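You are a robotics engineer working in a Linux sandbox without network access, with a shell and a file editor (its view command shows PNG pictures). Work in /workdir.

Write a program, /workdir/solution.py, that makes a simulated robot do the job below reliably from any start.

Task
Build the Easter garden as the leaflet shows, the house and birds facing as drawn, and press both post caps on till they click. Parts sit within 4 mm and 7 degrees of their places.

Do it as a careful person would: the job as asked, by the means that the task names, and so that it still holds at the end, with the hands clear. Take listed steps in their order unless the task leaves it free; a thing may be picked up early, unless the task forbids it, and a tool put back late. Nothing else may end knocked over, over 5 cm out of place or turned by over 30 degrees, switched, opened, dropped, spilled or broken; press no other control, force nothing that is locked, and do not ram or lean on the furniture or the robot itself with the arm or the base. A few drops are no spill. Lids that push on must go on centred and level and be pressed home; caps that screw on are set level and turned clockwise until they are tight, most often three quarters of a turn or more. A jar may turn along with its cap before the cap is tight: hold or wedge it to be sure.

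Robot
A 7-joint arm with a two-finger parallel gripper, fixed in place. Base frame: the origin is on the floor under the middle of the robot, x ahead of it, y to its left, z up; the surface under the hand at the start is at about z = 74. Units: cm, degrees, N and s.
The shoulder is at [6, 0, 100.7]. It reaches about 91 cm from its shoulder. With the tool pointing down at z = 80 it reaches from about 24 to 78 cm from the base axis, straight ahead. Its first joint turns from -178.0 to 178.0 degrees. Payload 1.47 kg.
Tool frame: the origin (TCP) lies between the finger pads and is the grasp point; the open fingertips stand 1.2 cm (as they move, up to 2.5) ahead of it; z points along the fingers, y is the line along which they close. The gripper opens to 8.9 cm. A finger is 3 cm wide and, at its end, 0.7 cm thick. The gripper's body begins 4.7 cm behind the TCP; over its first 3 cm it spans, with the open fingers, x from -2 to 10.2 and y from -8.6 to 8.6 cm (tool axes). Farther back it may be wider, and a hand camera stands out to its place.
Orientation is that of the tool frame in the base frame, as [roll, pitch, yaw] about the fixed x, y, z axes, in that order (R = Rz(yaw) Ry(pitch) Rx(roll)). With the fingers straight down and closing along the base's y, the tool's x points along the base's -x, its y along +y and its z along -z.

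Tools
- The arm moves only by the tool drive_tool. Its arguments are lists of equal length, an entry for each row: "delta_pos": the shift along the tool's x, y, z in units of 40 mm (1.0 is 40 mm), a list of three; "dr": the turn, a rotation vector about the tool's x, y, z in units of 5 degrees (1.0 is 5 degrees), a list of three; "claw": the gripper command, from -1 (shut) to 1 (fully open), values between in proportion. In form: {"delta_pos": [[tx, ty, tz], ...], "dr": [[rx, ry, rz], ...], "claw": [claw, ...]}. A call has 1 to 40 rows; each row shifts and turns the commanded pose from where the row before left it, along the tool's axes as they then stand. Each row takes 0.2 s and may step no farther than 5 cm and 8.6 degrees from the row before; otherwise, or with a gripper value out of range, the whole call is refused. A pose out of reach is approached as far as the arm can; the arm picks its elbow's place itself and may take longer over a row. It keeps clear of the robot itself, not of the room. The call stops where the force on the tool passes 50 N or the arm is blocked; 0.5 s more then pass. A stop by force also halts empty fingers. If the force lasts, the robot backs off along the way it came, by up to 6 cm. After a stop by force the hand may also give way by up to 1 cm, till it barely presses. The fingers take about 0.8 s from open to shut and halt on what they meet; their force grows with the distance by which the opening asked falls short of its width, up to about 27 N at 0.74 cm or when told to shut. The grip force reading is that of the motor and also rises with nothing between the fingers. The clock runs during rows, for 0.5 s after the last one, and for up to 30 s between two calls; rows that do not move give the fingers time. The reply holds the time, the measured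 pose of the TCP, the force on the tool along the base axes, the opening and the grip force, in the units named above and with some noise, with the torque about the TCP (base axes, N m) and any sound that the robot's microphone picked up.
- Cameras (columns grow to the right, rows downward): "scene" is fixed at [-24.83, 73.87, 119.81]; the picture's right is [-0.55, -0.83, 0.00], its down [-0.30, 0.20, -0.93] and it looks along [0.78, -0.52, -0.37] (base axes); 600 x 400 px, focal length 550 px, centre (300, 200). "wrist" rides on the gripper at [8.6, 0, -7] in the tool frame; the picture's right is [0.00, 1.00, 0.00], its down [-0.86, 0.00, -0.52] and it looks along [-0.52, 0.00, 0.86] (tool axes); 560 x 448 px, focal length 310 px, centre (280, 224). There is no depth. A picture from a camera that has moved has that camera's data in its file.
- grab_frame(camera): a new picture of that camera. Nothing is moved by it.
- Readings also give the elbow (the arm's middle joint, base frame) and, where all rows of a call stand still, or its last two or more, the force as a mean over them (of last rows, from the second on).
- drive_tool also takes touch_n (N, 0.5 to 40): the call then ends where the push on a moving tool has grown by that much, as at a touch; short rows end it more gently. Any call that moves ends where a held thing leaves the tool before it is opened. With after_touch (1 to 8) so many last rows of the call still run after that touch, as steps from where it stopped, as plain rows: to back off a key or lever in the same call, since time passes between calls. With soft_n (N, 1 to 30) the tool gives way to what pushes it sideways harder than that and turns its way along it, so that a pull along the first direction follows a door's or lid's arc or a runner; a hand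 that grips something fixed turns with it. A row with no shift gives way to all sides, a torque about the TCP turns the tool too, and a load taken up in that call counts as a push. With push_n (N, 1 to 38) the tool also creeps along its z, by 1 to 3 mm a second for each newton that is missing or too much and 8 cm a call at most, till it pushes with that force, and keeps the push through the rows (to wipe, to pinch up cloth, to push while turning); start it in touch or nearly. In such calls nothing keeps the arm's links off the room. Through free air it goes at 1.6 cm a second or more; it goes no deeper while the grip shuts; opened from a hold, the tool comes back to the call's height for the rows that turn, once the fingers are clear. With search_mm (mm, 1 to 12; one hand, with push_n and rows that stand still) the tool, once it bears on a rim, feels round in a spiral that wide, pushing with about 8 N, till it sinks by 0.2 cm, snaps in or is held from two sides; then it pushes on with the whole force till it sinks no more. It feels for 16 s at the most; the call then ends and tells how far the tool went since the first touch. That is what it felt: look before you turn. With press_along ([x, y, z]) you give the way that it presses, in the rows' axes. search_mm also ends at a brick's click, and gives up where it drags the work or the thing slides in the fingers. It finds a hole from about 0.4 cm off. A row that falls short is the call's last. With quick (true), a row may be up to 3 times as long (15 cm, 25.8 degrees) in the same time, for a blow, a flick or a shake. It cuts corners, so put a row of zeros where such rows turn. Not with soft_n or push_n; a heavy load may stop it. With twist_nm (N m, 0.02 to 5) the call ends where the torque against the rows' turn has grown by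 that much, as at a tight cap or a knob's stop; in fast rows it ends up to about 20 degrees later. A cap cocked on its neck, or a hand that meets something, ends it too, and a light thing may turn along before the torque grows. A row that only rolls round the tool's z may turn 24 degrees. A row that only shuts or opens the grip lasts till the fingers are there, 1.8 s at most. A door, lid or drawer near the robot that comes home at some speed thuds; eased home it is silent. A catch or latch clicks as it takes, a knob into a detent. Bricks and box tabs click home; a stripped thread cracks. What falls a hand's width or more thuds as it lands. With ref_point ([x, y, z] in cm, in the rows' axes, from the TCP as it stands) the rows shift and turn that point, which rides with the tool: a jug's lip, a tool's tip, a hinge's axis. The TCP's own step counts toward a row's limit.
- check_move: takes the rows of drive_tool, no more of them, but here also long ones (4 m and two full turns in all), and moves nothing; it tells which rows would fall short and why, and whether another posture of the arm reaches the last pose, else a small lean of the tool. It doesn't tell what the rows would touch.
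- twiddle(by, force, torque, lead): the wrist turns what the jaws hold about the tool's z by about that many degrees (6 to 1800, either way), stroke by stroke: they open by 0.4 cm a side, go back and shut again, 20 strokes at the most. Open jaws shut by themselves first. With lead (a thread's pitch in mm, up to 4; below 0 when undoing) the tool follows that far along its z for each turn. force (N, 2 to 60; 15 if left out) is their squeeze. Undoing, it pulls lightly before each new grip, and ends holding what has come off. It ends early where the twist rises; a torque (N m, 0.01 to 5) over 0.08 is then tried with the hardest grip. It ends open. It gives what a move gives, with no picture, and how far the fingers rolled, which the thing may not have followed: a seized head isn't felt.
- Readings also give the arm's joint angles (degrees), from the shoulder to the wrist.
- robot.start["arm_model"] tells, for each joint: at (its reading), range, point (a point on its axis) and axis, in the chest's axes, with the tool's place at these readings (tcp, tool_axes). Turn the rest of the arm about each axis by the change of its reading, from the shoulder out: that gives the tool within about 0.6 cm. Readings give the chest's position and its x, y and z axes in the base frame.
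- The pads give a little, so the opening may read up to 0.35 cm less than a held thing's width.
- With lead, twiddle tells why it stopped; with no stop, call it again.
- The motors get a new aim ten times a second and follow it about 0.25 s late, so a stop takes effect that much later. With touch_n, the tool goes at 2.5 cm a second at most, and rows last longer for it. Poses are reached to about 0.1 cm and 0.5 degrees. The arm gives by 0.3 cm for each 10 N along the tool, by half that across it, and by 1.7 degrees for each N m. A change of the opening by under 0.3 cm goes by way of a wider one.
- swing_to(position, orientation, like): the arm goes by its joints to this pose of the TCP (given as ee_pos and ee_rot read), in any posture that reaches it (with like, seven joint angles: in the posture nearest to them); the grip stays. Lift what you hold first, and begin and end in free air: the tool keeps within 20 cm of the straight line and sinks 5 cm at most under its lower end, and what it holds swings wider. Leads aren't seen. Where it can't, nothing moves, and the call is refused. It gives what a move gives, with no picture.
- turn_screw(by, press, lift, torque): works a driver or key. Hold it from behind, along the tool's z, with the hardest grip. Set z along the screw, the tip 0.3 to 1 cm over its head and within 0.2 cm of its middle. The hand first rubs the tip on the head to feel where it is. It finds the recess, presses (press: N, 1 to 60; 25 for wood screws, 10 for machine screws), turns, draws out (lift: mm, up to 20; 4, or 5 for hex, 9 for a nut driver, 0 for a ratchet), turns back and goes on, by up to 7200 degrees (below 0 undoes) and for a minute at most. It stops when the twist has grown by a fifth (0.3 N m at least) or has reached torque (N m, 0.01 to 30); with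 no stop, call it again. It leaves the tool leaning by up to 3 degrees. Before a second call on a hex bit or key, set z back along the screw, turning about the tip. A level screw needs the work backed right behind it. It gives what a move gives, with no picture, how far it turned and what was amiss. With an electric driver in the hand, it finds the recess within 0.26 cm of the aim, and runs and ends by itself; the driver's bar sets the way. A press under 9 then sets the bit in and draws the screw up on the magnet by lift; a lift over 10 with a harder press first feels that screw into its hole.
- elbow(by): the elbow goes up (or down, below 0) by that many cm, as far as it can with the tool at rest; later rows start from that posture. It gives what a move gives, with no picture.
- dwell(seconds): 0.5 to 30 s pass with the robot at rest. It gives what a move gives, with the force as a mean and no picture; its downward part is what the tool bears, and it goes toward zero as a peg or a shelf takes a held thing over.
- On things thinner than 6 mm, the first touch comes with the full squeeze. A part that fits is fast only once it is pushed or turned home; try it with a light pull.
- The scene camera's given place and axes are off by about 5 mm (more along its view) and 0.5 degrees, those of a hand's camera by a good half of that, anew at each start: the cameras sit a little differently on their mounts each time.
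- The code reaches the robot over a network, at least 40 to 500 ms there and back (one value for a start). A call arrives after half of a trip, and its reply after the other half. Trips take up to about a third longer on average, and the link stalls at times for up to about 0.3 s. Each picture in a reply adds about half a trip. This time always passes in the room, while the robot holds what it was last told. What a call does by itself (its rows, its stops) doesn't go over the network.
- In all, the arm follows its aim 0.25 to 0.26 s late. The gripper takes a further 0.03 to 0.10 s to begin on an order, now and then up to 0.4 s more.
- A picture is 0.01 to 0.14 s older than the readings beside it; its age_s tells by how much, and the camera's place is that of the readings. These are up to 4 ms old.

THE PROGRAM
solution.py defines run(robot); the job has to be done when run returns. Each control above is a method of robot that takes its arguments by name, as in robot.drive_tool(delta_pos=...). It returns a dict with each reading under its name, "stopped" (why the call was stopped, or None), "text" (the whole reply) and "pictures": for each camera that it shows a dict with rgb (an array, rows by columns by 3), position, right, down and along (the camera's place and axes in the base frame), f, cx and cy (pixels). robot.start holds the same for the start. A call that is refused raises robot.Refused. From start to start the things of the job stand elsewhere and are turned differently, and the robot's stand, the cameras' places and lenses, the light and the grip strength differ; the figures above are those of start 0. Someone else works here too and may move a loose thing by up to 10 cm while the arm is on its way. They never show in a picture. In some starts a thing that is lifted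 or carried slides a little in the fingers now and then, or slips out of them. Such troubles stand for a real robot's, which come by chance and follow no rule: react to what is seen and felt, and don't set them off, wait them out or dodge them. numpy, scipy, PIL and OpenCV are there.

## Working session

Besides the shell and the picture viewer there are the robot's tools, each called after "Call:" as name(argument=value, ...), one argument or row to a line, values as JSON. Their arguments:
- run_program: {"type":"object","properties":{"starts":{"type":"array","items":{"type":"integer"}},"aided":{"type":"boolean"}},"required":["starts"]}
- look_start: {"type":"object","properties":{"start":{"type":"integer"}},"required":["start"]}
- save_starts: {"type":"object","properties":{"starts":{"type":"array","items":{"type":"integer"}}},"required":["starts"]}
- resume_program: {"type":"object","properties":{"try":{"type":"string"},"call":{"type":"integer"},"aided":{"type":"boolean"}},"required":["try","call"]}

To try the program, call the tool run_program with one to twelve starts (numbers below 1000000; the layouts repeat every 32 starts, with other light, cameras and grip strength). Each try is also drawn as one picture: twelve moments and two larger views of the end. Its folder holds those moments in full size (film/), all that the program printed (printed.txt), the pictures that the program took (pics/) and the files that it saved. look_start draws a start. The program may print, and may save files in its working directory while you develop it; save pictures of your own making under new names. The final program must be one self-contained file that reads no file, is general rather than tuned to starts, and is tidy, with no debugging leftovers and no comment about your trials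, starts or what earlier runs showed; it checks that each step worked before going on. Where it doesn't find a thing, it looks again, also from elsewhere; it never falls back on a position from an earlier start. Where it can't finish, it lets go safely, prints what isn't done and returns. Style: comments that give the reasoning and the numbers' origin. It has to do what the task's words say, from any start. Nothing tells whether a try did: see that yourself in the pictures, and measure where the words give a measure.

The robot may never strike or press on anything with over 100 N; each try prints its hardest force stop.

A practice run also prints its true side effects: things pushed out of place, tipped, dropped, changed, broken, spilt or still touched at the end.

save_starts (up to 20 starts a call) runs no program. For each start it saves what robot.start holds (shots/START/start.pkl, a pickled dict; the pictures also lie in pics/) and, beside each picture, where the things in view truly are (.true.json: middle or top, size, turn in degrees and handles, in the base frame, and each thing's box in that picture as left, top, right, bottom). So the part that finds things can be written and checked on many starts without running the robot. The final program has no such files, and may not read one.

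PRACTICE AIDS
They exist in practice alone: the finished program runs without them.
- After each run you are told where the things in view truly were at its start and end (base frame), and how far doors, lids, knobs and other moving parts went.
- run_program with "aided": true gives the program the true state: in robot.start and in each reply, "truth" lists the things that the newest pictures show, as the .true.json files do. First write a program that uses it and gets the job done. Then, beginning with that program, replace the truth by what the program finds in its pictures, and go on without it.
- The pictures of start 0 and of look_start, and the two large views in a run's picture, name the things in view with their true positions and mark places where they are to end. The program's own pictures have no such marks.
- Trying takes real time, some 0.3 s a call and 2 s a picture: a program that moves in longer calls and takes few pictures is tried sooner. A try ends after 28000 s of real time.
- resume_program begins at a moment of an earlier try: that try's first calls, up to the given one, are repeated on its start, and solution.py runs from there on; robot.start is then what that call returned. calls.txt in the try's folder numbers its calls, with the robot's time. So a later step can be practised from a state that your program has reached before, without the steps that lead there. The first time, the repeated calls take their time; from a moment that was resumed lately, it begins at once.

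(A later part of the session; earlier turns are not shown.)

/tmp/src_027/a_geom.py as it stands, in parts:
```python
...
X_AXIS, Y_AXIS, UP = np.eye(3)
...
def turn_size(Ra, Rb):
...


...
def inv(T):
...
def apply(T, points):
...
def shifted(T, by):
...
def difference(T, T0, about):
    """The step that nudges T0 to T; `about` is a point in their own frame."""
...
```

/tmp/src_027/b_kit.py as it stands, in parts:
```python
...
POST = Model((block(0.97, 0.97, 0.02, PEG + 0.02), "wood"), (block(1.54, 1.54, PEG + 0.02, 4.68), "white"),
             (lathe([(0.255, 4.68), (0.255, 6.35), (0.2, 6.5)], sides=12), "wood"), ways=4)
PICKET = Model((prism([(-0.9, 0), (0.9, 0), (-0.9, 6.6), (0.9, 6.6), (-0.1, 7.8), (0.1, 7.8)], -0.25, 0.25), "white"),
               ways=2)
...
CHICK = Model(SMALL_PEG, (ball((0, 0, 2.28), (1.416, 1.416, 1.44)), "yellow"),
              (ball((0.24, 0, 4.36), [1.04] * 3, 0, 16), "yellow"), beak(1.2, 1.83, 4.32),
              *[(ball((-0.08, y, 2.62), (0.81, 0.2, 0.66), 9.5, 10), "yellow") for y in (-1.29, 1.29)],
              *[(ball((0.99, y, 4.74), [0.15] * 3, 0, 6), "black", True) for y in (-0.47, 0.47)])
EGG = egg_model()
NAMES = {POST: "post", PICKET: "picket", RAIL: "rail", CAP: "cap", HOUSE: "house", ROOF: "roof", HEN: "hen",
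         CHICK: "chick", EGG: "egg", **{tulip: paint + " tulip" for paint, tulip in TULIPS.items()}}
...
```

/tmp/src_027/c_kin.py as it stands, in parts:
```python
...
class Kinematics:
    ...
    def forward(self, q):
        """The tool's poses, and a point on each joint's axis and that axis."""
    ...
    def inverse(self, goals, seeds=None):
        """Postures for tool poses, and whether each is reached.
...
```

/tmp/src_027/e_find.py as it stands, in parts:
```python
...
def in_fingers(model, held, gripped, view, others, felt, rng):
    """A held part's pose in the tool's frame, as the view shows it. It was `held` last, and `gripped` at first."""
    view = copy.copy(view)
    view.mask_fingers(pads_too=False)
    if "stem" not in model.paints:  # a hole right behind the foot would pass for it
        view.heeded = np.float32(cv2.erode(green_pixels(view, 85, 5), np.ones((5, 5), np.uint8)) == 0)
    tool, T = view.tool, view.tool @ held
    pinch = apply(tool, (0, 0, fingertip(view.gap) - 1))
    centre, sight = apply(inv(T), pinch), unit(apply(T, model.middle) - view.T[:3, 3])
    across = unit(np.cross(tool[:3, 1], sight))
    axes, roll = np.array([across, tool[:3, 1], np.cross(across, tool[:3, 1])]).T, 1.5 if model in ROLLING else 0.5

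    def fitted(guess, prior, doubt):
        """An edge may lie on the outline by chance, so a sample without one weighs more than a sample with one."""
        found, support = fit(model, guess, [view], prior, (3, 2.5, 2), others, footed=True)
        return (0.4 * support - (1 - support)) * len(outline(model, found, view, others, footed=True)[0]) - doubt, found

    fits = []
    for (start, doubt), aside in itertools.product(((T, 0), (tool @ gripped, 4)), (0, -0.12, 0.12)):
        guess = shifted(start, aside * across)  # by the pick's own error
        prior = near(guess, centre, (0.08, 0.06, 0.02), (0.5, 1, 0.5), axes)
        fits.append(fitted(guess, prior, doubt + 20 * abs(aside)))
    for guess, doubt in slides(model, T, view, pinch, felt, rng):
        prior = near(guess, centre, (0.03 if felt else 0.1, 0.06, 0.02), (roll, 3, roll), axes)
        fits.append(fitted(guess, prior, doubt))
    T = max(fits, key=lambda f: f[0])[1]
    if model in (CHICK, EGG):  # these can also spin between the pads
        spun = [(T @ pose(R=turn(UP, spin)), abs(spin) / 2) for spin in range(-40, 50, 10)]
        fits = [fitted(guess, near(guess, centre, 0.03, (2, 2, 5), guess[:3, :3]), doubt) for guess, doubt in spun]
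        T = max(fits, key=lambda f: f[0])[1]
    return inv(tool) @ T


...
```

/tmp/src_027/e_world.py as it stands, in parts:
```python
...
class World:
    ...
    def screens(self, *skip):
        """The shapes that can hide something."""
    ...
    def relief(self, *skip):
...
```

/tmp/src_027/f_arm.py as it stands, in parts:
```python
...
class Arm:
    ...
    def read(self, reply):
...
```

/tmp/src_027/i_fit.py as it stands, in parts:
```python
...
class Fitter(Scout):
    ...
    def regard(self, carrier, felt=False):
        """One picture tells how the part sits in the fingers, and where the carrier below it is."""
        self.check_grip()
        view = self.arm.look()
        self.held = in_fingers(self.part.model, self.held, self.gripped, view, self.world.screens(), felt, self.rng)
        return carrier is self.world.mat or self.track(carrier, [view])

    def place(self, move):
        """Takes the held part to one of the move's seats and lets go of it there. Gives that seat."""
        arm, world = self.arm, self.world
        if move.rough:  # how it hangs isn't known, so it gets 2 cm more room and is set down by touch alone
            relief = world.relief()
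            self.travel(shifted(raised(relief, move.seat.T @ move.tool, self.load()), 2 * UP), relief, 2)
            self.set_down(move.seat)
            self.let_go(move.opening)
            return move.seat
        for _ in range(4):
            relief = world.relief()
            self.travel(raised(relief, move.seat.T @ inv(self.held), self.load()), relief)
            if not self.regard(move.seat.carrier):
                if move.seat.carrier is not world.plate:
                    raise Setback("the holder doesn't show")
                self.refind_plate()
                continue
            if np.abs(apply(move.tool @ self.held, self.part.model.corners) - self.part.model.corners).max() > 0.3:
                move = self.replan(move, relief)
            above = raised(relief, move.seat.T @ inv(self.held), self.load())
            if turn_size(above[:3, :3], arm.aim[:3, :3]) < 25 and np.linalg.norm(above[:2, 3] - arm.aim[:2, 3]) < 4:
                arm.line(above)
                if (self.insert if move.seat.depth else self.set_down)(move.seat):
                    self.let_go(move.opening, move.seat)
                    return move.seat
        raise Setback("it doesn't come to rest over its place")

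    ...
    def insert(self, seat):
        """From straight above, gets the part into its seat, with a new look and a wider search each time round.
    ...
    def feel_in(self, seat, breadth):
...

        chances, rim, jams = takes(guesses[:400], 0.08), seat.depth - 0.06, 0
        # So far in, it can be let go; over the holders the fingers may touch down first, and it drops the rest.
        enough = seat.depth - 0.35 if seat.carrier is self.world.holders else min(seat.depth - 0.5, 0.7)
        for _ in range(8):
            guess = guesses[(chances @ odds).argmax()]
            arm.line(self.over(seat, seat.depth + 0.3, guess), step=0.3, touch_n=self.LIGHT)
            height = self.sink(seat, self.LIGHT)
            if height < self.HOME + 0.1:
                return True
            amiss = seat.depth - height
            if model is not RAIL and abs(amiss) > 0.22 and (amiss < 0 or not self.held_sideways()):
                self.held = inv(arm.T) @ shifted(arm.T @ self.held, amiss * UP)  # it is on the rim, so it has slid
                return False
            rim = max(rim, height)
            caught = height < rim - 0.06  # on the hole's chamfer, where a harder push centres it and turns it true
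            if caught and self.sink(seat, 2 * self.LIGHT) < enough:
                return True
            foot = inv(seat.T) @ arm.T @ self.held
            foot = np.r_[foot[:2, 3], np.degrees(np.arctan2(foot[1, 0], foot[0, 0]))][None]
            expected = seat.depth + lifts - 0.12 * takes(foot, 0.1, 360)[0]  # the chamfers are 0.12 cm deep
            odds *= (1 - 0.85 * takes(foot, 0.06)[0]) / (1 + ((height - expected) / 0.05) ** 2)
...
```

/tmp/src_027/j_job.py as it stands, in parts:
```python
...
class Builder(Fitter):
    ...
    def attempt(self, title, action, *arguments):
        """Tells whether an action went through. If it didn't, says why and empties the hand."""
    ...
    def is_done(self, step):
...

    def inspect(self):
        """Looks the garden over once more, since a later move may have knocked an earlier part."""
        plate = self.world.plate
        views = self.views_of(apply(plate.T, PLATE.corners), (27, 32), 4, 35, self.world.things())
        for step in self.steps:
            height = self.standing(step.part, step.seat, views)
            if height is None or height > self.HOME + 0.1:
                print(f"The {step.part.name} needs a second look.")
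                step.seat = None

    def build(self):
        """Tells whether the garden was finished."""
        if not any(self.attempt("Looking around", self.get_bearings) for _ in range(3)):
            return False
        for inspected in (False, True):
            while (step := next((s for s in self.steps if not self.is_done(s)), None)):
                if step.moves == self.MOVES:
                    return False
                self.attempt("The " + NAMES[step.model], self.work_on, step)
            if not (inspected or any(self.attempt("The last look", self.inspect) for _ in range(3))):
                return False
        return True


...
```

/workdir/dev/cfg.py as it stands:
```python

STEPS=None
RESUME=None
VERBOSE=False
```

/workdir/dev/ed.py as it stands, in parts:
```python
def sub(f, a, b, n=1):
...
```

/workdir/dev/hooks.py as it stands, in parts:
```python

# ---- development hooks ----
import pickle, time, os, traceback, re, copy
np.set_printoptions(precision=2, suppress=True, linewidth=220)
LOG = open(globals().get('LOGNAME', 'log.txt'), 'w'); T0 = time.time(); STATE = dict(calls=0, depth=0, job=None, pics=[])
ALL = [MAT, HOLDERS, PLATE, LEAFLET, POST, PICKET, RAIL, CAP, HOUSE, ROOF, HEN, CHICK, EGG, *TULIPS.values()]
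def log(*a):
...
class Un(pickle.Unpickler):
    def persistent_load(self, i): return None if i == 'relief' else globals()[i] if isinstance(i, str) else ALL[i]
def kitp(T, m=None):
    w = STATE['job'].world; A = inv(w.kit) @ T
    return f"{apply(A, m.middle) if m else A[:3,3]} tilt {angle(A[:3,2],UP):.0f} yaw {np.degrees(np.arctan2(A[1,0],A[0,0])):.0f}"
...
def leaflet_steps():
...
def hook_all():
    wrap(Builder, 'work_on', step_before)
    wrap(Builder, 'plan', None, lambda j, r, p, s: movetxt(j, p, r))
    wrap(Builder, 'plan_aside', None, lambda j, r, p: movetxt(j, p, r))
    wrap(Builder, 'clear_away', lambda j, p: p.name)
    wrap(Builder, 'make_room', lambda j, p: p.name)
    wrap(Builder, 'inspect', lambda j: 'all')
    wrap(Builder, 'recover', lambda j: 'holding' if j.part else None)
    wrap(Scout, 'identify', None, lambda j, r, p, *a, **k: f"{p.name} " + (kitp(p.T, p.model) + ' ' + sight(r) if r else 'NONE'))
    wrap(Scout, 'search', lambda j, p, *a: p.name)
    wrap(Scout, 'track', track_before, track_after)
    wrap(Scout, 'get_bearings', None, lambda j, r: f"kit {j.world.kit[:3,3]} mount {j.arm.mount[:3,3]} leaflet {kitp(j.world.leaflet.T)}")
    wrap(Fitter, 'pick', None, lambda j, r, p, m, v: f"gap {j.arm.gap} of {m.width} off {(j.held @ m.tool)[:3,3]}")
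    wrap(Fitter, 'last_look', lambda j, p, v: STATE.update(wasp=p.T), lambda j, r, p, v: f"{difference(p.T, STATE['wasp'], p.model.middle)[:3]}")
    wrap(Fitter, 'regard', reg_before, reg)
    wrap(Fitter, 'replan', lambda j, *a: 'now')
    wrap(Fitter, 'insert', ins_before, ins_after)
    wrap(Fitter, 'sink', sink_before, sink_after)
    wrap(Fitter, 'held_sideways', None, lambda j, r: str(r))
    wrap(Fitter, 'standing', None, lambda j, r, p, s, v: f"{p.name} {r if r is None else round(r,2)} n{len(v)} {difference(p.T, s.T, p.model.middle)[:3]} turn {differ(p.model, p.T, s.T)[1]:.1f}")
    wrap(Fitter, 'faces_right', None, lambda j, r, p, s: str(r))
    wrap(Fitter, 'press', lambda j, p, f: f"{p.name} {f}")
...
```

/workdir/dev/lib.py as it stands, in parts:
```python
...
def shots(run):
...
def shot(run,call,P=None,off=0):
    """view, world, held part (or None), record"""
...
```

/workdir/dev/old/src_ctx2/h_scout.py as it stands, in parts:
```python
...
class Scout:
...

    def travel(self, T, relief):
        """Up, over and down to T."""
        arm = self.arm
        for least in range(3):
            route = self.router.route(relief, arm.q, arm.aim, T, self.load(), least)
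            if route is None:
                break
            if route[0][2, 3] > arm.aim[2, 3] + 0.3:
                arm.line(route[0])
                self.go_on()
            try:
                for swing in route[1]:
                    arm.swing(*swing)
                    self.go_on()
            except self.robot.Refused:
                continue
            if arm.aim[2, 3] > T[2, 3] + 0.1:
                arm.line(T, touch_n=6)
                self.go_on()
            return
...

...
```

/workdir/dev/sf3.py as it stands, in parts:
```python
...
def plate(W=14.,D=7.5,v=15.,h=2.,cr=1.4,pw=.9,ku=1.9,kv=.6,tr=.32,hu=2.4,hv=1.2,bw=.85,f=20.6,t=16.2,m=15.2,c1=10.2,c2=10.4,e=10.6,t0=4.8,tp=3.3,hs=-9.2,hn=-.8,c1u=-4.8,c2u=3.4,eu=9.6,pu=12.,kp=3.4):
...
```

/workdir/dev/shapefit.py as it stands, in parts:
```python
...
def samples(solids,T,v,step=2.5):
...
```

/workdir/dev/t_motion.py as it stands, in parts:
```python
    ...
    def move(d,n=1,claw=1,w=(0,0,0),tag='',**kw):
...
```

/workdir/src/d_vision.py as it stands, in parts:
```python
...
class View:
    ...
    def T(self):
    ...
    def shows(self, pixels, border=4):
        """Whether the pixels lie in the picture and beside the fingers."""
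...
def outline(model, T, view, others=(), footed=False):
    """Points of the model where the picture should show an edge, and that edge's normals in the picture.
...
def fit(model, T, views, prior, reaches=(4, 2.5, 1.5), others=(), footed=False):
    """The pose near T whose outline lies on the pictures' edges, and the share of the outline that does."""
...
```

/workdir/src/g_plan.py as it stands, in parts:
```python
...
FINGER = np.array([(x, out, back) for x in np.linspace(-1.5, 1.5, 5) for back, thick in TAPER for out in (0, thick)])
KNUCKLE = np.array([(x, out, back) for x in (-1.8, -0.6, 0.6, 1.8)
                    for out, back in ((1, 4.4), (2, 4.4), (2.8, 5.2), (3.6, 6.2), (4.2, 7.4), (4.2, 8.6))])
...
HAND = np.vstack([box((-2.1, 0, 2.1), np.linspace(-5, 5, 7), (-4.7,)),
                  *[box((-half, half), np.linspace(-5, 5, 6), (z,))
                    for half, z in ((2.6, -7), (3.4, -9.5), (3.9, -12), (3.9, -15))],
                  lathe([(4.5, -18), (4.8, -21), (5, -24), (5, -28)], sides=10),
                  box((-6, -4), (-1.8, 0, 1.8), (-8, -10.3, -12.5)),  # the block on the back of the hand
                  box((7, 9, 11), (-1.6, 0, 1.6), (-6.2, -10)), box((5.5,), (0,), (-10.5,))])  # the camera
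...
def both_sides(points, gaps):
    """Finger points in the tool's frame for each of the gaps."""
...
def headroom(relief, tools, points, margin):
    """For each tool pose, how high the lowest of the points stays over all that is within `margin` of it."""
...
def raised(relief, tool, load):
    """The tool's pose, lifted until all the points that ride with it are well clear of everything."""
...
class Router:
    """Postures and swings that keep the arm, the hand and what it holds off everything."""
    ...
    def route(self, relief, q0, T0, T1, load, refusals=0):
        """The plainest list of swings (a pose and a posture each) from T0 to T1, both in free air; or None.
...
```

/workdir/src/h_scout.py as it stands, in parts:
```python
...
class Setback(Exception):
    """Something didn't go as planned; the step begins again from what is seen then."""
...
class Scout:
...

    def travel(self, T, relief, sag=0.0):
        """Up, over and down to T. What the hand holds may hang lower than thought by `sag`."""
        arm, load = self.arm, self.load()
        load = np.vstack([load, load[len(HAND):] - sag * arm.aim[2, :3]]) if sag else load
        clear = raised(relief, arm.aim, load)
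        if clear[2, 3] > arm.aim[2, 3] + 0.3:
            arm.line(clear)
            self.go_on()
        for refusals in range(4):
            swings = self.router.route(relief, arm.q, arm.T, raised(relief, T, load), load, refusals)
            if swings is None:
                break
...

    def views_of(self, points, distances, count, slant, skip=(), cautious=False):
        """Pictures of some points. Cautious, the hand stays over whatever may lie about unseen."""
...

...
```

```bash
cd /workdir/dev; cat > /tmp/e.py <<'E'
from ed import sub
sub('e_find.py','''    """A held part's pose in the tool's frame, as the view shows it. It was `held` last, and `gripped` at first."""
''','''    """A held part's pose in the tool's frame, as the view shows it. It was `held` last, and `gripped` at first.

    Gives None if the part should show, but no pose within a slide's reach suits the picture.
    """
''')
sub('e_find.py','''    def fitted(guess, prior, doubt):
        """An edge may lie on the outline by chance, so a sample without one weighs more than a sample with one."""
        found, support = fit(model, guess, [view], prior, (3, 2.5, 2), others, footed=True)
        return (0.4 * support - (1 - support)) * len(outline(model, found, view, others, footed=True)[0]) - doubt, found

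    fits = []
''','''    def samples(at):
        return len(outline(model, at, view, others, footed=True)[0])

    def fitted(guess, prior, doubt):
        """An edge may lie on the outline by chance, so a sample without one weighs more than a sample with one."""
        found, support = fit(model, guess, [view], prior, (3, 2.5, 2), others, footed=True)
        return (0.4 * support - (1 - support)) * samples(found) - doubt, found, support

    fits, in_sight = [], samples(T) >= 20
''')
sub('e_find.py','''    T = max(fits, key=lambda f: f[0])[1]
    if model in (CHICK, EGG):''','''    _, T, support = max(fits, key=lambda f: f[0])
    if model in (CHICK, EGG):''')
sub('e_find.py','''        T = max(fits, key=lambda f: f[0])[1]
    return inv(tool) @ T
''','''        _, T, support = max(fits, key=lambda f: f[0])
    return None if in_sight and support < 0.55 else inv(tool) @ T
''')
sub('i_fit.py','''        self.held = in_fingers(self.part.model, self.held, self.gripped, view, self.world.screens(), felt, self.rng)
''','''        held = in_fingers(self.part.model, self.held, self.gripped, view, self.world.screens(), felt, self.rng)
        if held is None:
            raise Setback("it hangs askew in the fingers")
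        self.held = held
''')
sub('i_fit.py','''            self.travel(shifted(raised(relief, move.seat.T @ move.tool, self.load()), 2 * UP), relief, 2)
''','''            self.travel(shifted(raised(relief, move.seat.T @ move.tool, self.load()), 2 * UP), relief)
''')
sub('i_fit.py','''            if height < self.HOME + 0.1:
                return True
            amiss = seat.depth - height
''','''            if height < self.HOME + 0.1:
                return height > -0.3 or bool(arm.stopped)  # else it met no bottom, so it isn't where it is thought
            amiss = seat.depth - height
            if amiss < -2.5:  # more than a slide that the picture could have missed
                raise Setback("it meets something on its way down")
''')
sub('h_scout.py','''    def travel(self, T, relief, sag=0.0):
        """Up, over and down to T. What the hand holds may hang lower than thought by `sag`."""
        arm, load = self.arm, self.load()
        load = np.vstack([load, load[len(HAND):] - sag * arm.aim[2, :3]]) if sag else load
        clear = raised(relief, arm.aim, load)
''','''    def travel(self, T, relief):
        """Up, over and down to T. What the hand holds may slide down, so it gets 2 cm more room where the arm can."""
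        arm, loads = self.arm, [self.load()]
        if self.part:
            loads.insert(0, np.vstack([loads[0], loads[0][len(HAND):] - 2 * arm.aim[2, :3]]))
        clear = raised(relief, arm.aim, loads[0])
''')
sub('h_scout.py','''            swings = self.router.route(relief, arm.q, arm.T, raised(relief, T, load), load, refusals)
''','''            routes = (self.router.route(relief, arm.q, arm.T, raised(relief, T, load), load, refusals) for load in loads)
            swings = next(filter(None, routes), None)
''')
sub('j_job.py','''    def inspect(self):
        """Looks the garden over once more, since a later move may have knocked an earlier part."""
''','''    def inspect(self, steps):
        """Looks the steps' parts over once more, since a later move may have knocked an earlier part."""
''')
sub('j_job.py','''        for step in self.steps:
            height =''','''        for step in steps:
            height =''')
sub('j_job.py','''    def build(self):
        """Tells whether the garden was finished."""
        if not any(self.attempt("Looking around", self.get_bearings) for _ in range(3)):
            return False
        for inspected in (False, True):
            while (step := next((s for s in self.steps if not self.is_done(s)), None)):
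                if step.moves == self.MOVES:
                    return False
                self.attempt("The " + NAMES[step.model], self.work_on, step)
            if not (inspected or any(self.attempt("The last look", self.inspect) for _ in range(3))):
                return False
        return True
''','''    def carry_out(self, steps):
        """Does the steps, looks them over and mends what that shows. Tells whether they are all done."""
        for inspected in (False, True):
            while (step := next((s for s in steps if not self.is_done(s)), None)):
                if step.moves == self.MOVES:
                    return False
                self.attempt("The " + NAMES[step.model], self.work_on, step)
            if not (inspected or any(self.attempt("Looking it over", self.inspect, steps) for _ in range(3))):
                return False
        return True

    def build(self):
        """Tells whether the garden was finished. The fence is looked over before the rail shuts it in."""
        fence = [step for step in self.steps if step.model in (POST, PICKET)]
        return (any(self.attempt("Looking around", self.get_bearings) for _ in range(3))
                and self.carry_out(fence) and self.carry_out(self.steps))
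''')
E
PYTHONPATH=. python3 /tmp/e.py; sed -i "s/wrap(Builder, 'inspect', lambda j: 'all')/wrap(Builder, 'inspect', lambda j, s: 'all')/" hooks.py
cat > t80.py <<'E'
from lib import *
import re
runs=[r for r in sorted(glob.glob('/workdir/runs/0*/pics.pkl')) if int(r.split('/')[-2][:3])>=20][int(sys.argv[1])::2]
n=0
for r in runs:
    d=os.path.basename(os.path.dirname(r)); run=f"{int(d[:3])}s{d.split('start')[1]}"
    if run=='27s32': continue
    P=shots(run); ks=sorted(P); txt=open(os.path.dirname(r)+'/log.txt').read()
    for m in re.finditer(r'\[\s*(\d+)\s+\d+\]\s+regard -> \w+ foot moved \[(.*?)\] turn\(tool\) \[(.*?)\]',txt):
        k=int(m[1])
        if k not in P: continue
        v,W,part,p=shot(run,k,P)
        if part is None: continue
        n+=1
        if in_fingers(part.model,p['held'],p['held'],v,W.screens(),False,np.random.default_rng(0)) is None: print(run,k,part.name,m[2],flush=True)
print(n)
E
export OMP_NUM_THREADS=1; time (timeout 560 python3 -W ignore t80.py 0 > /tmp/o0 2>&1 &  timeout 560 python3 -W ignore t80.py 1 > /tmp/o1 2>&1; wait); cat /tmp/o0 /tmp/o1
```

```text
27s34 130 picket 0.01 0.01 0.  
27s34 134 picket  0.01 -0.    0.  
27s34 138 picket  3.74  0.   -0.41
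572
496
real	6m8.459s
user	10m41.546s
sys	0m27.625s
```

```bash
cd /workdir/dev; cat mk.sh both.sh; head -40 bench.py; awk 'length>120' ../src/*.py; ls ../runs/027_start34/state01*
```

```text
#!/bin/bash
# mk.sh [STEPS] [RESUME] [VERBOSE] [extra.py]
cd /workdir; printf '\nSTEPS=%s\nRESUME=%s\nVERBOSE=%s\n' "${1:-None}" "${2:-None}" "${3:-False}" > dev/cfg.py
cat src/*.py dev/cfg.py dev/hooks.py $4 > solution.py; python3 -m py_compile solution.py
#!/bin/bash
# both.sh OUT script args
o=$1; s=$2; shift 2; export OMP_NUM_THREADS=1
timeout 560 python3 -W ignore $s 0 "$@" > /tmp/b0.txt 2>&1 & timeout 560 python3 -W ignore $s 1 "$@" > /tmp/b1.txt 2>&1; wait; cat /tmp/b0.txt /tmp/b1.txt > $o
# bench.py TAG PARTOF2 : phantom (false) and removed-part (true) searches on recorded views
from lib import *
RUNS='25s17 25s18 25s19 25s20 25s21 25s22 21s8 21s10 21s11 21s12 21s15 21s16 20s3 20s5 20s13 20s14 19s1 19s2 18s0 18s4 17s6 17s9 16s7'.split()
def scout(W):
    s=Scout.__new__(Scout); s.world=W; s.rng=np.random.default_rng(0); return s
def kp(W,T,m): A=inv(W.kit)@T; return f"{apply(A,m.middle).round(1)} tilt {angle(A[:3,2],UP):.0f}"
def txt(W,s,m): return 'none' if s is None else f"{kp(W,s.T,m)} sup {s.support:.2f} paint {s.paint:.2f} area {s.area:.1f} merit {s.merit:.0f}"
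def survey(run):
    P=shots(run); ks=sorted(P); first=[k for k in ks if P[k]['snap'] and all(t[2] is not None for t in P[k]['snap']['things'])][0]
    v,W,_,p=shot(run,first,P); vs=[]
    for k in [k for k in ks if k<min(first,26) and P[k]['cam']=='wrist']:
        P[k]['mount']=p['mount']; vs.append(shot(run,k,P)[0])
    return W,vs
if __name__=='__main__':
  half=int(sys.argv[1]); mode=sys.argv[2]
  for run in RUNS[half::2]:
    W,vs=survey(run); S=scout(W)
    if 'F' in mode:
      for m in (PICKET,POST,HOUSE,HEN,EGG,CAP,CHICK):
        for name,views in (('all',vs[-7:]),('three',vs[1:4])):
            if name=='three' and m not in (PICKET,POST): continue
            ph=Thing('x',m); t=time.time(); s=S.identify(ph,views); print('F',run,NAMES[m],name,txt(W,s,m),f'{time.time()-t:.1f}s',flush=True)
    if 'T' in mode:
      for part in [W.parts[k] for k in (0,2,7)]+W.parts[9:]:
        T0,c=part.T,part.carrier; part.T=None; t=time.time(); s=S.identify(part,vs)
        print('T',run,part.name.replace(' ','_'),'OK' if s and differ(part.model,s.T,T0)[0]<1.2 else 'MISS',txt(W,s,part.model),f'{time.time()-t:.1f}s',flush=True); part.T=T0
            routes = (self.router.route(relief, arm.q, arm.T, raised(relief, T, load), load, refusals) for load in loads)
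../runs/027_start34/state0119.pkl
../runs/027_start34/state0165.pkl
```

```bash
cd /workdir/dev; cat > /tmp/e.py <<'E'
from ed import sub
sub('h_scout.py','''            routes = (self.router.route(relief, arm.q, arm.T, raised(relief, T, load), load, refusals) for load in loads)
''','''            routes = (self.router.route(relief, arm.q, arm.T, raised(relief, T, load), load, refusals)
                      for load in loads)
''')
E
PYTHONPATH=. python3 /tmp/e.py
python3 - <<'E'
import re
s=open('/workdir/src/h_scout.py').read()
body=s[s.index('    def travel('):s.index('    def views_of(')]
body=body.replace('if self.part:','if self.part and STATE["calls"]>135:')
import textwrap
open('/workdir/dev/x_nosag.py','w').write('\n'+textwrap.dedent(body)+'\nScout.travel=travel\n')
E
./mk.sh "[0,1,2,3,4,5,6,7]" "'/workdir/runs/027_start34/state0119.pkl'" False dev/x_nosag.py; tail -5 ../solution.py
```

```text
        return
    raise NoWay("no way there")


Scout.travel=travel
```

Call:
resume_program(
  try="027_start34",
  call=119,
)

```text
start 34: the program ran to its end; ended at 493 s after 193 calls; force stops 0; side effects: none; picture: runs/028_start34/film.png
truly, at the start (base frame, cm): fence picket middle [23.7, 64.0, 78.6], turned -45.0 degrees; fence picket middle [27.2, 60.5, 78.6], turned -45.0 degrees; fence picket middle [30.8, 56.9, 78.6], turned -45.0 degrees; fence picket middle [18.7, 59.0, 78.6], turned -45.0 degrees; fence picket middle [22.3, 55.5, 78.6], turned -45.0 degrees; fence picket middle [25.8, 52.0, 78.6], turned -45.0 degrees; fence post middle [15.2, 52.0, 78.0], turned -45.0 degrees; fence post middle [19.8, 47.4, 78.0], turned -45.0 degrees; fence rail middle [30.4, 27.6, 75.8], turned -45.0 degrees; hen house middle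 [47.6, 18.5, 78.0], turned 132.0 degrees; hen house roof middle [46.6, 5.4, 76.0], turned -108.0 degrees; wooden tulip middle [37.1, 25.3, 75.3], turned -147.0 degrees; wooden tulip middle [70.8, 7.3, 74.7], turned 156.0 degrees; wooden tulip middle [73.5, 15.8, 75.1], turned -138.0 degrees; wooden hen middle [77.3, 31.3, 77.1], turned -178.0 degrees; peg chick middle [70.2, 26.8, 76.7], turned 144.0 degrees
truly, at the end (base frame, cm): fence picket middle [51.0, 36.1, 79.3], turned 135.0 degrees; fence picket middle [48.6, 38.5, 79.3], turned 135.0 degrees; fence picket middle [46.2, 41.0, 79.3], turned -45.0 degrees; fence picket middle [43.8, 43.4, 79.3], turned -45.0 degrees; fence picket middle [41.3, 45.8, 79.3], turned -45.0 degrees; fence picket middle [39.0, 48.2, 79.3], turned -45.0 degrees; fence post middle [53.5, 33.7, 78.7], turned -135.0 degrees; fence post middle [36.5, 50.7, 78.7], turned 45.0 degrees; fence rail middle [30.4, 27.6, 75.8], turned -45.0 degrees; hen house middle [47.6, 18.5, 78.0], turned 132.0 degrees; hen house roof middle [46.6, 5.4, 76.0], turned -108.0 degrees; wooden tulip middle [37.1, 25.3, 75.3], turned -147.0 degrees; wooden tulip middle [70.8, 7.3, 74.7], turned 156.0 degrees; wooden tulip middle [73.5, 15.8, 75.1], turned -138.0 degrees; wooden hen middle [77.3, 31.3, 77.1], turned -178.0 degrees; peg chick middle [70.2, 26.8, 76.7], turned 144.0 degrees
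The picket: the arm stopped: the held thing left the tool; the commanded pose is now the measured one.
Setting it down: it slipped out of the fingers.
The garden is built, and both caps have clicked.
```

```bash
cd /workdir; head -60 runs/028_start34/log.txt | cut -c1-190 | sed 's/  */ /g'
```

```text
[ 119 109] work_on ==== 4 picket move 0
[ 119 113] plan -> to plate [-1.68 20.62 0.82] tilt 0 yaw -0 cost 0.0 risk 0.0 w 0.50 open 1.3 lean 0/0 cam [-1. 0. 0.] [-1. 0. 0.] tcp [0. 0. 5.27]
[ 122 117] last_look -> [ 0.03 -0.01 -0.01]
[ 126 121] pick -> gap 0.47 of 0.5 off [-0. 0. 0.04]
[ 128 123] . F [7.8, -1.4, 4.1] gap 0.0 | the held thing left the tool | stopped: the held thing left the tool; the commanded pose is now the measured one
[ 128 123] SETBACK in work_on the arm stopped: the held thing left the tool; the commanded pose is now the measured one
[ 128 123] recover holding
[ 128 123] work_on ==== 4 picket move 1
[ 128 123] search picket
[ 136 131] identify -> picket [-27.46 14.01 2.2 ] tilt 90 yaw 175 sup 0.95 paint 2.3 area 25.7 merit 133.3
[ 142 138] identify -> picket [-27.47 14.01 2.19] tilt 90 yaw 106 sup 0.91 paint 1.8 area 26.8 merit 121.8
[ 142 150] plan -> to holders [-25.5 14. 0.1] tilt 0 yaw -0 cost 13.9 risk 8.5 w 0.50 open 1.3 lean 54/36 cam [-0.6 -0. 0.8] [-0.8 0. -0.6] tcp [-1.95 0. 6.74]
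[ 145 158] last_look -> [-0. -0. -0.]
[ 149 161] pick -> gap 0.47 of 0.5 off [-0. 0. 0.04]
[ 155 168] track -> holders True [ 0.03 -0.07] -0.04
[ 155 168] regard -> True foot moved [-0.01 0.02 -0.01] turn(tool) [-0. -0. 0.] spin -0.0
[ 158 171] regard -> True foot moved [-0. 0. -0.] turn(tool) [ 0. -0. -0.] spin 0.0
[ 161 178] . 3.5 F [0.7, 0.0, 1.0] gap 0.47 foot [0.07 0.07 0.01] 0.3 | row 10: TOUCH | 
[ 161 178] sink -> aim [-0. -0.] -0.0 hover [-0.04 0.03 1.47] end [0.07 0.07 0.01] 0.3 F [0.7 0. 1. ]
[ 165 180] work_on ==== 4 picket move 2
[ 165 182] plan -> to plate [-1.77 20.65 0.82] tilt 0 yaw 0 cost 0.0 risk 0.0 w 0.50 open 1.3 lean 0/0 cam [-1. 0. -0.] [-1. -0. -0.] tcp [-0. 0. 5.27]
[ 168 184] track -> holders True [-0.01 0.07] 0.09
[ 168 185] last_look -> [-0.02 0.05 -0.01]
[ 172 188] pick -> gap 0.48 of 0.5 off [0.1 0. 0.06]
[ 177 193] regard -> True foot moved [-0.04 0.02 -0.03] turn(tool) [ 0. -0.2 0. ] spin -0.0
[ 180 196] regard -> True foot moved [-0. 0. 0.] turn(tool) [0. 0. 0.] spin 0.0
[ 182 201] . 3.5 F [0.0, -0.2, -0.6] gap 0.48 foot [ 0.01 -0.04 1.07] -0.2 | row 16: TOUCH | 
[ 184 209] . 10.0 F [0.2, -1.4, 1.5] gap 0.48 foot [ 0.02 -0.01 -0.01] -0.2 | row 11: TOUCH | 
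[ 184 209] sink -> aim [-0. -0.] 0.0 hover [-0.02 -0.01 1.52] end [ 0.02 -0.01 -0.01] -0.2 F [ 0.2 -1.4 1.5]
[ 189 212] standing -> picket -0.05 n1 [ 0.01 0.02 -0.05] turn 0.2
[ 189 212] work_on ==== 5 picket move 0
[ 189 213] plan -> to plate [ 1.68 20.59 0.83] tilt 0 yaw -0 cost 0.0 risk 0.0 w 0.50 open 1.3 lean 0/0 cam [-1. 0. 0.] [-1. 0. 0.] tcp [0. 0. 6.67]
[ 192 215] last_look -> [-0. 0.03 0.03]
[ 196 218] pick -> gap 0.49 of 0.5 off [-0.05 0. 0.06]
[ 203 225] regard -> True foot moved [-0.04 0.02 -0.02] turn(tool) [-0. -0.2 0. ] spin -0.0
[ 206 229] regard -> True foot moved [ 0.01 -0. 0. ] turn(tool) [0.1 0.1 0. ] spin -0.0
[ 208 233] . 3.5 F [0.0, -0.1, 0.1] gap 0.49 foot [ 0.01 -0.01 1.07] 0.1 | row 17: TOUCH | 
[ 210 238] . 3.5 F [0.1, -0.8, 1.1] gap 0.49 foot [-0.03 -0. 0. ] 0.1 | row 8: TOUCH | 
[ 210 238] sink -> aim [-0. -0.] 0.0 hover [-0. 0.06 1.53] end [-0.03 -0. 0. ] 0.1 F [ 0.1 -0.8 1.1]
[ 215 242] standing -> picket -0.05 n1 [ 0.01 0.01 -0.05] turn 0.3
[ 215 242] work_on ==== 6 picket move 0
[ 215 243] plan -> to plate [ 5.11 20.63 0.81] tilt 0 yaw 180 cost 0.0 risk 0.0 w 0.50 open 1.3 lean 0/0 cam [-1. 0. -0.] [ 1. -0. -0.] tcp [-0. 0. 5.27]
[ 218 246] last_look -> [ 0.03 -0.01 0. ]
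[ 222 250] pick -> gap 0.47 of 0.5 off [-0.05 0. 0.03]
[ 227 257] regard -> True foot moved [-0.04 0.04 -0.02] turn(tool) [-0.1 -0.2 0. ] spin -0.0
[ 230 261] regard -> True foot moved [0.01 0.01 0.01] turn(tool) [-0. 0.1 0. ] spin -0.0
[ 232 265] . 3.5 F [0.1, -0.2, 0.2] gap 0.47 foot [-0.01 -0.01 1.1 ] 0.1 | row 13: TOUCH | 
[ 234 271] . 3.5 F [0.6, 0.6, 0.7] gap 0.47 foot [-0.02 -0.04 0.03] 0.1 | row 8: TOUCH | 
[ 234 271] sink -> aim [0. 0.] -0.0 hover [-0.05 -0.02 1.51] end [-0.02 -0.04 0.03] 0.1 F [0.6 0.6 0.7]
[ 239 275] standing -> picket -0.04 n1 [-0.01 0.01 -0.04] turn 0.3
[ 239 275] work_on ==== 7 picket move 0
[ 239 276] plan -> to plate [ 8.5 20.56 0.77] tilt 0 yaw 180 cost 0.0 risk 0.0 w 0.50 open 1.3 lean 0/0 cam [-1. -0. -0.] [ 1. -0. -0.] tcp [-0. 0. 5.27]
[ 245 280] last_look -> [ 0.04 -0.09 0.01]
[ 249 285] pick -> gap 0.46 of 0.5 off [ 0.01 0. -0.01]
[ 256 292] regard -> True foot moved [0.01 0.05 0.01] turn(tool) [-0.1 0.1 0. ] spin -0.0
[ 259 296] regard -> True foot moved [-0.18 0.01 -0.14] turn(tool) [-0. -0.6 0. ] spin -0.0
[ 261 301] . 3.5 F [-0.4, 0.2, 1.0] gap 0.46 foot [ 0.02 -0.05 1.32] 0.0 | row 10: TOUCH | 
[ 261 301] sink -> aim [-0.01 0. ] -0.0 hover [-0.03 -0.06 1.48] end [ 0.02 -0.05 1.32] 0.0 F [-0.4 0.2 1. ]
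[ 263 305] . 3.5 F [0.1, -0.3, 1.3] gap 0.46 foot [-0.12 0.03 1.33] 0.0 | row 11: TOUCH | 
[ 263 305] sink -> aim [-0.09 0.01] -0.0 hover [-0.13 0.07 1.44] end [-0.12 0.03 1.33] 0.0 F [ 0.1 -0.3 1.3]
```

```bash
cd /workdir/dev; cat > x_askew.py <<'E'

_inf = in_fingers
def in_fingers(*a):
    STATE['nask'] = STATE.get('nask', 0) + 1
    return None if STATE['nask'] <= 2 else _inf(*a)
E
./mk.sh "[0,1,2,3,4]" "'/workdir/runs/027_start34/state0119.pkl'" False dev/x_askew.py
```

```text
(no output)
```

Call:
resume_program(
  try="027_start34",
  call=119,
)

```text
start 34: the program ran to its end; ended at 322 s after 88 calls; force stops 0; side effects: none; picture: runs/029_start34/film.png
truly, at the start (base frame, cm): fence picket middle [23.7, 64.0, 78.6], turned -45.0 degrees; fence picket middle [27.2, 60.5, 78.6], turned -45.0 degrees; fence picket middle [30.8, 56.9, 78.6], turned -45.0 degrees; fence picket middle [18.7, 59.0, 78.6], turned -45.0 degrees; fence picket middle [22.3, 55.5, 78.6], turned -45.0 degrees; fence picket middle [25.8, 52.0, 78.6], turned -45.0 degrees; fence post middle [15.2, 52.0, 78.0], turned -45.0 degrees; fence post middle [19.8, 47.4, 78.0], turned -45.0 degrees; fence rail middle [30.4, 27.6, 75.8], turned -45.0 degrees; hen house middle [47.6, 18.5, 78.0], turned 132.0 degrees; hen house roof middle [46.6, 5.4, 76.0], turned -108.0 degrees; wooden tulip middle [37.1, 25.3, 75.3], turned -147.0 degrees; wooden tulip middle [70.8, 7.3, 74.7], turned 156.0 degrees; wooden tulip middle [73.5, 15.8, 75.1], turned -138.0 degrees; wooden hen middle [77.3, 31.3, 77.1], turned -178.0 degrees; peg chick middle [70.2, 26.8, 76.7], turned 144.0 degrees
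truly, at the end (base frame, cm): fence picket middle [23.7, 64.0, 78.6], turned -45.0 degrees; fence picket middle [27.2, 60.5, 78.6], turned -45.0 degrees; fence picket middle [30.8, 56.9, 78.6], turned -45.0 degrees; fence picket middle [43.8, 43.4, 79.3], turned -45.0 degrees; fence picket middle [41.3, 45.8, 79.3], turned -45.0 degrees; fence picket middle [39.0, 48.2, 79.3], turned -45.0 degrees; fence post middle [53.5, 33.7, 78.7], turned -135.0 degrees; fence post middle [36.5, 50.7, 78.7], turned 45.0 degrees; fence rail middle [30.4, 27.6, 75.8], turned -45.0 degrees; hen house middle [47.6, 18.5, 78.0], turned 132.0 degrees; hen house roof middle [46.6, 5.5, 76.0], turned -108.0 degrees; wooden tulip middle [37.1, 25.3, 75.3], turned -147.0 degrees; wooden tulip middle [70.8, 7.3, 74.7], turned 156.0 degrees; wooden tulip middle [73.5, 15.8, 75.1], turned -138.0 degrees; wooden hen middle [77.3, 31.3, 77.1], turned -178.0 degrees; peg chick middle [70.2, 26.8, 76.7], turned 144.0 degrees
The picket: it hangs askew in the fingers.
Setting it down: it hangs askew in the fingers.
The garden is built, and both caps have clicked.
```

```bash
cd /workdir; head -60 runs/029_start34/log.txt | cut -c1-190 | sed 's/  */ /g'
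```

```text
[ 119 0] work_on ==== 4 picket move 0
[ 119 3] plan -> to plate [-1.68 20.62 0.82] tilt 0 yaw -0 cost 0.0 risk 0.0 w 0.50 open 1.3 lean 0/0 cam [-1. 0. 0.] [-1. 0. 0.] tcp [0. 0. 5.27]
[ 122 7] last_look -> [ 0.03 0.03 -0. ]
[ 126 11] pick -> gap 0.5 of 0.5 off [-0.02 0. -0.03]
[ 131 15] SETBACK in regard it hangs askew in the fingers
[ 131 15] SETBACK in work_on it hangs askew in the fingers
[ 131 15] recover holding
[ 136 20] SETBACK in regard it hangs askew in the fingers
[ 140 24] . 3 F [-0.1, -0.4, 1.6] gap 0.5 | row 7: TOUCH | 
[ 144 26] work_on ==== 4 picket move 1
[ 152 34] identify -> picket [-16.04 3.88 3.94] tilt 0 yaw -62 sup 0.82 paint 1.4 area 26.0 merit 102.0
[ 152 36] plan -> to plate [-1.69 20.61 0.82] tilt 0 yaw -0 cost 0.0 risk 0.0 w 0.50 open 1.3 lean 0/0 cam [-0.5 0.9 0. ] [-1. 0. 0.] tcp [0. 0. 6.67]
[ 155 39] last_look -> [0. 0. 0.]
[ 159 42] pick -> gap 0.49 of 0.5 off [-0.03 0. -0.05]
[ 164 47] regard -> True foot moved [0.09 0.02 0.03] turn(tool) [-0.1 0.6 0. ] spin -0.0
[ 167 51] regard -> True foot moved [ 0.01 -0.01 0. ] turn(tool) [0.1 0.1 0. ] spin -0.0
[ 169 54] . 3.5 F [-0.7, 0.6, 1.4] gap 0.49 foot [ 0.12 -0.01 1.31] -0.2 | row 11: TOUCH | 
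[ 169 54] sink -> aim [ 0. -0.] 0.0 hover [ 0.03 -0.06 1.53] end [ 0.12 -0.01 1.31] -0.2 F [-0.7 0.6 1.4]
[ 171 57] . 3.5 F [0.0, -0.8, 0.4] gap 0.49 foot [-0.19 -0.03 1.33] 0.3 | row 7: TOUCH | 
[ 171 57] sink -> aim [-0.07 -0. ] 0.0 hover [-0.1 0.06 1.53] end [-0.19 -0.03 1.33] 0.3 F [ 0. -0.8 0.4]
[ 173 60] . 3.5 F [-1.1, 0.6, 0.1] gap 0.49 foot [0. 0.02 1.21] -0.2 | row 11: TOUCH | 
[ 173 60] sink -> aim [-0.04 0.01] 0.0 hover [0.04 0.05 1.5 ] end [0. 0.02 1.21] -0.2 F [-1.1 0.6 0.1]
[ 174 63] . 7.0 F [0.0, -0.1, 1.4] gap 0.49 foot [-0.03 0.02 1.19] -0.1 | row 12: TOUCH | 
[ 174 63] sink -> HARD aim [0. 0.02] -0.2 hover [0. 0.02 1.21] end [-0.03 0.02 1.19] -0.1 F [ 0. -0.1 1.4]
[ 176 67] . 3.5 F [-0.1, -0.2, 0.3] gap 0.49 foot [0. 0.01 1.23] -0.2 | row 13: TOUCH | 
[ 176 67] sink -> aim [-0.04 0.01] 0.0 hover [0.01 0.07 1.58] end [0. 0.01 1.23] -0.2 F [-0.1 -0.2 0.3]
[ 177 70] . 7.0 F [-0.5, -0.1, -0.3] gap 0.49 foot [-0.02 0.02 1.19] -0.2 | row 12: TOUCH | 
[ 177 70] sink -> HARD aim [0. 0.01] -0.2 hover [0. 0.01 1.23] end [-0.02 0.02 1.19] -0.2 F [-0.5 -0.1 -0.3]
[ 179 74] . 3.5 F [-1.4, -0.6, 0.2] gap 0.49 foot [-0.05 0.05 1.24] 0.3 | row 11: TOUCH | 
[ 179 74] sink -> aim [-0.05 0.04] 0.0 hover [-0.06 0.07 1.54] end [-0.05 0.05 1.24] 0.3 F [-1.4 -0.6 0.2]
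[ 180 77] . 7.0 F [-1.0, -1.0, -0.4] gap 0.49 foot [-0.03 0.06 1.23] 0.3 | row 12: TOUCH | 
[ 180 77] sink -> HARD aim [-0.05 0.05] 0.3 hover [-0.05 0.05 1.24] end [-0.03 0.06 1.23] 0.3 F [-1. -1. -0.4]
[ 183 86] . 10.0 F [-0.4, -0.1, 0.9] gap 0.49 foot [-0.03 0.03 0.1 ] -0.2 | row 11: TOUCH | 
[ 183 86] sink -> aim [-0.05 -0.05] 0.0 hover [ 0.04 -0. 1.55] end [-0.03 0.03 0.1 ] -0.2 F [-0.4 -0.1 0.9]
[ 188 89] standing -> picket -0.03 n1 [ 0.03 0.01 -0.03] turn 0.4
[ 188 89] inspect all
[ 197 96] standing -> post 0.0 n4 [0.01 0. 0. ] turn 0.4
[ 197 96] standing -> post 0.02 n4 [0. 0.02 0.02] turn 0.4
[ 197 97] standing -> picket 0.01 n4 [0.01 0.03 0.01] turn 0.8
[ 197 97] standing -> picket 0.03 n4 [-0.01 0.03 0.03] turn 0.9
[ 197 97] standing -> picket 0.0 n4 [0.02 0.01 0. ] turn 1.0
[ 197 97] inspect all
[ 206 104] standing -> post 0.0 n4 [ 0.01 -0.01 0. ] turn 1.1
[ 206 105] standing -> post 0.02 n4 [-0. 0.04 0.02] turn 0.4
[ 206 105] standing -> picket -0.02 n4 [ 0.01 0.01 -0.02] turn 0.1
[ 206 105] standing -> picket 0.0 n4 [-0.01 -0.01 0. ] turn 0.5
[ 206 106] standing -> picket 0.03 n4 [ 0.03 -0. 0.03] turn 0.7
[ 207 107] end
```

```bash
cd /workdir/dev; cat > t81.py <<'E'
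from lib import *
P=shots('29s34'); v,W,part,p=shot('29s34',131,P)
H=in_fingers(part.model,p['held'],p['held'],v,W.screens(),False,np.random.default_rng(0)); print(difference(H,p['held'],np.zeros(3)))
# the swing of 028
import pickle
exec(open('hooks.py').read().split('# ---- development hooks ----')[1].split('def kitp')[0].replace("open(globals().get('LOGNAME', 'log.txt'), 'w')","None"))
st=Un(open('/workdir/runs/027_start34/state0119.pkl','rb')).load(); kin=st['kin']; R=Router(kin)
P=shots('28s34'); v,W0,_,p0=shot('28s34',122,P)
part=[q for q in W0.parts if q.model is PICKET][2]
for q in W0.parts[:9]: print(q.name,(inv(W0.kit)@q.T)[:3,3])
held=p['held']; T0=part.T@inv(held); part.T=None; rel=W0.relief()
load=np.vstack([HAND,both_sides(FINGER,.5)[0],both_sides(KNUCKLE,.5)[0],apply(held,PICKET.skin)])
T0=raised(rel,T0,load); seat=W0.plate.T@leaflet_steps()[4].on_plate; T1=raised(rel,seat@inv(held),load)
for S in PICKET.symmetries:
  T1=raised(rel,seat@S@inv(held),load)
  if turn_size(T1[:3,:3],T0[:3,:3])<30: break
q0=kin.inverse(T0)[0][0]; sw=R.route(rel,q0,T0,T1,load); print('q0',q0)
qa=q0
for T,q in sw:
    print('to',q,(inv(W0.kit)@T@held)[:3,3])
    path=np.linspace(qa,q,21); tools=kin.forward(path)[0]
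    for t,h in list(zip(tools,headroom(rel,tools,load,0.0)))[::2]: print('   ',(inv(W0.kit)@t@held)[:3,3],round(float(h),2))
    qa=q
E
OMP_NUM_THREADS=1 python3 -W ignore t81.py; cat ../src/c_kin.py
```

```text
[-0.101  0.019 -0.063  0.    -0.011  0.   ]
post [-12.    20.64   0.9 ]
post [12.04 20.59  0.93]
picket [-8.48 20.64  0.78]
picket [-5.08 20.62  0.82]
picket [-30.5  14.    0.1]
picket [-20.5  21.    0.1]
picket [-25.5  21.    0.1]
picket [-30.5  21.    0.1]
rail [-0.  -0.   0.8]
q0 [ 77.89  33.99  -0.    92.75  -0.01  53.27 -57.16]
to [ 63.43  26.58  -0.    92.57  -0.01  60.86 -71.58] [-16.37  19.31  10.15]
    [-30.5  14.    3.3] 2.0
    [-29.16  14.73   3.99] 2.69
    [-27.8   15.42   4.68] 4.68
    [-26.42  16.07   5.37] 5.37
    [-25.03  16.67   6.06] 6.06
    [-23.62  17.22   6.75] 6.75
    [-22.19  17.73   7.43] 7.43
    [-20.75  18.2    8.12] 8.12
    [-19.3   18.62   8.8 ] 8.8
    [-17.84  18.99   9.48] 9.48
    [-16.37  19.31  10.15] 10.15
to [ 48.97  23.55  -0.    97.16  -0.01  59.32 -85.99] [-1.68 20.62 10.15]
    [-16.37  19.31  10.15] 10.15
    [-14.91  19.62  10.16] 8.13
    [-13.44  19.88  10.16] 4.57
    [-11.97  20.11  10.16] 3.46
    [-10.49  20.3   10.16] 4.58
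    [-9.02 20.45 10.16] 1.71
    [-7.55 20.56 10.16] 1.6
    [-6.07 20.63 10.16] 1.54
    [-4.61 20.67 10.16] 1.54
    [-3.14 20.66 10.16] 4.77
    [-1.68 20.62 10.15] 8.13


# ---------------------------------------------------------------------------------------------
# The arm's geometry
# ---------------------------------------------------------------------------------------------

class Kinematics:
    """Forward and inverse kinematics from the arm's own model, for many postures at once."""

    LIMIT_MARGIN = 10.0  # degrees kept free at each joint stop, for the short straight moves

    def __init__(self, start):
        model = start["arm_model"]
        chest = pose(start["chest position"], np.array(start["chest axes"], float).T)
        self.at = np.array(model["at"], float)
        self.low, self.high = (np.array(model["range"], float) + [self.LIMIT_MARGIN, -self.LIMIT_MARGIN]).T
        self.points = apply(chest, model["point"])
        self.axes = unit(model["axis"]) @ chest[:3, :3].T
        self.tool = pose(start["ee_pos"], Rotation.from_euler("xyz", start["ee_rot"], degrees=True).as_matrix())
        self.shoulder = self.points[1]
        self.skews = np.array([np.cross(np.eye(3), a) for a in self.axes])

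    def forward(self, q):
        """The tool's poses, and a point on each joint's axis and that axis."""
        q = np.radians(np.atleast_2d(q) - self.at)
        R, p = np.tile(np.eye(3), (len(q), 1, 1)), np.zeros((len(q), 3))
        points, axes = np.empty((2, len(q), 7, 3))
        for j, K in enumerate(self.skews):
            points[:, j], axes[:, j] = R @ self.points[j] + p, R @ self.axes[j]
            R = R @ (np.eye(3) + np.sin(q[:, j, None, None]) * K + (1 - np.cos(q[:, j, None, None])) * (K @ K))
            p = points[:, j] - R @ self.points[j]
        T = np.tile(np.eye(4), (len(q), 1, 1))
        T[:, :3, :3], T[:, :3, 3] = R @ self.tool[:3, :3], R @ self.tool[:3, 3] + p
        return T, points, axes

    def inverse(self, goals, seeds=None):
        """Postures for tool poses, and whether each is reached.

        Without seeds the search starts with the elbow up and keeps it there as far as the joint
        stops allow; with seeds it stays as near to them as it can, as the arm itself does.
        """
        goals = np.reshape(goals, (-1, 4, 4))
        if seeds is None:
            wrist = goals[:, :3, 3] - 15 * goals[:, :3, 2] - self.shoulder
            q = np.tile([0.0, 10, 0, 110, 0, 70, 0], (len(goals), 1))
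            q[:, 0] = np.degrees(np.arctan2(wrist[:, 1], wrist[:, 0]))
            now = self.forward(q)[0]
            x = (now[:, :3, :3].transpose(0, 2, 1) @ goals[:, :3, :2])
            q[:, 6] = np.degrees(np.arctan2(x[:, 1, 0] - x[:, 0, 1], x[:, 0, 0] + x[:, 1, 1]))
            low, high, rounds = self.low, self.high, 45
        else:
            q = np.array(np.broadcast_to(seeds, (len(goals), 7)), float)
            low, high, rounds = self.low - 0.6 * self.LIMIT_MARGIN, self.high + 0.6 * self.LIMIT_MARGIN, 15
        lever = 20.0  # cm that count as much as a radian
        for k in range(rounds + 1):
            q = np.clip(q, low, high)
            T, points, axes = self.forward(q)
            twist = Rotation.from_matrix(goals[:, :3, :3] @ T[:, :3, :3].transpose(0, 2, 1)).as_rotvec()
            error = np.c_[goals[:, :3, 3] - T[:, :3, 3], lever * twist]
            if k == rounds:
                return q, np.linalg.norm(error, axis=1) < 0.15
            J = np.concatenate([np.cross(axes, T[:, None, :3, 3] - points), lever * axes], 2)
            pull = np.zeros_like(q)
            if seeds is None and k < rounds - 12:
                pull[:, 2], pull[:, 4] = -0.3 * np.radians(q[:, 2]), -0.08 * np.radians(q[:, 4])
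            free = np.ones_like(q)
            for _ in range(2):  # a joint that would pass its stop is left out, and the rest make up for it
                Jf, pf = J * free[:, :, None], pull * free
                rest = error - (pf[:, :, None] * Jf).sum(1)
                damped = Jf.transpose(0, 2, 1) @ Jf + 0.5 * np.eye(6)
                step = pf + (Jf @ np.linalg.solve(damped, rest[:, :, None]))[..., 0]
                free = free * ~(((q <= low) & (step < 0)) | ((q >= high) & (step > 0)))
            q = q + np.degrees(step) / np.maximum(1, np.abs(step).max(1, keepdims=True) / 0.35)
```

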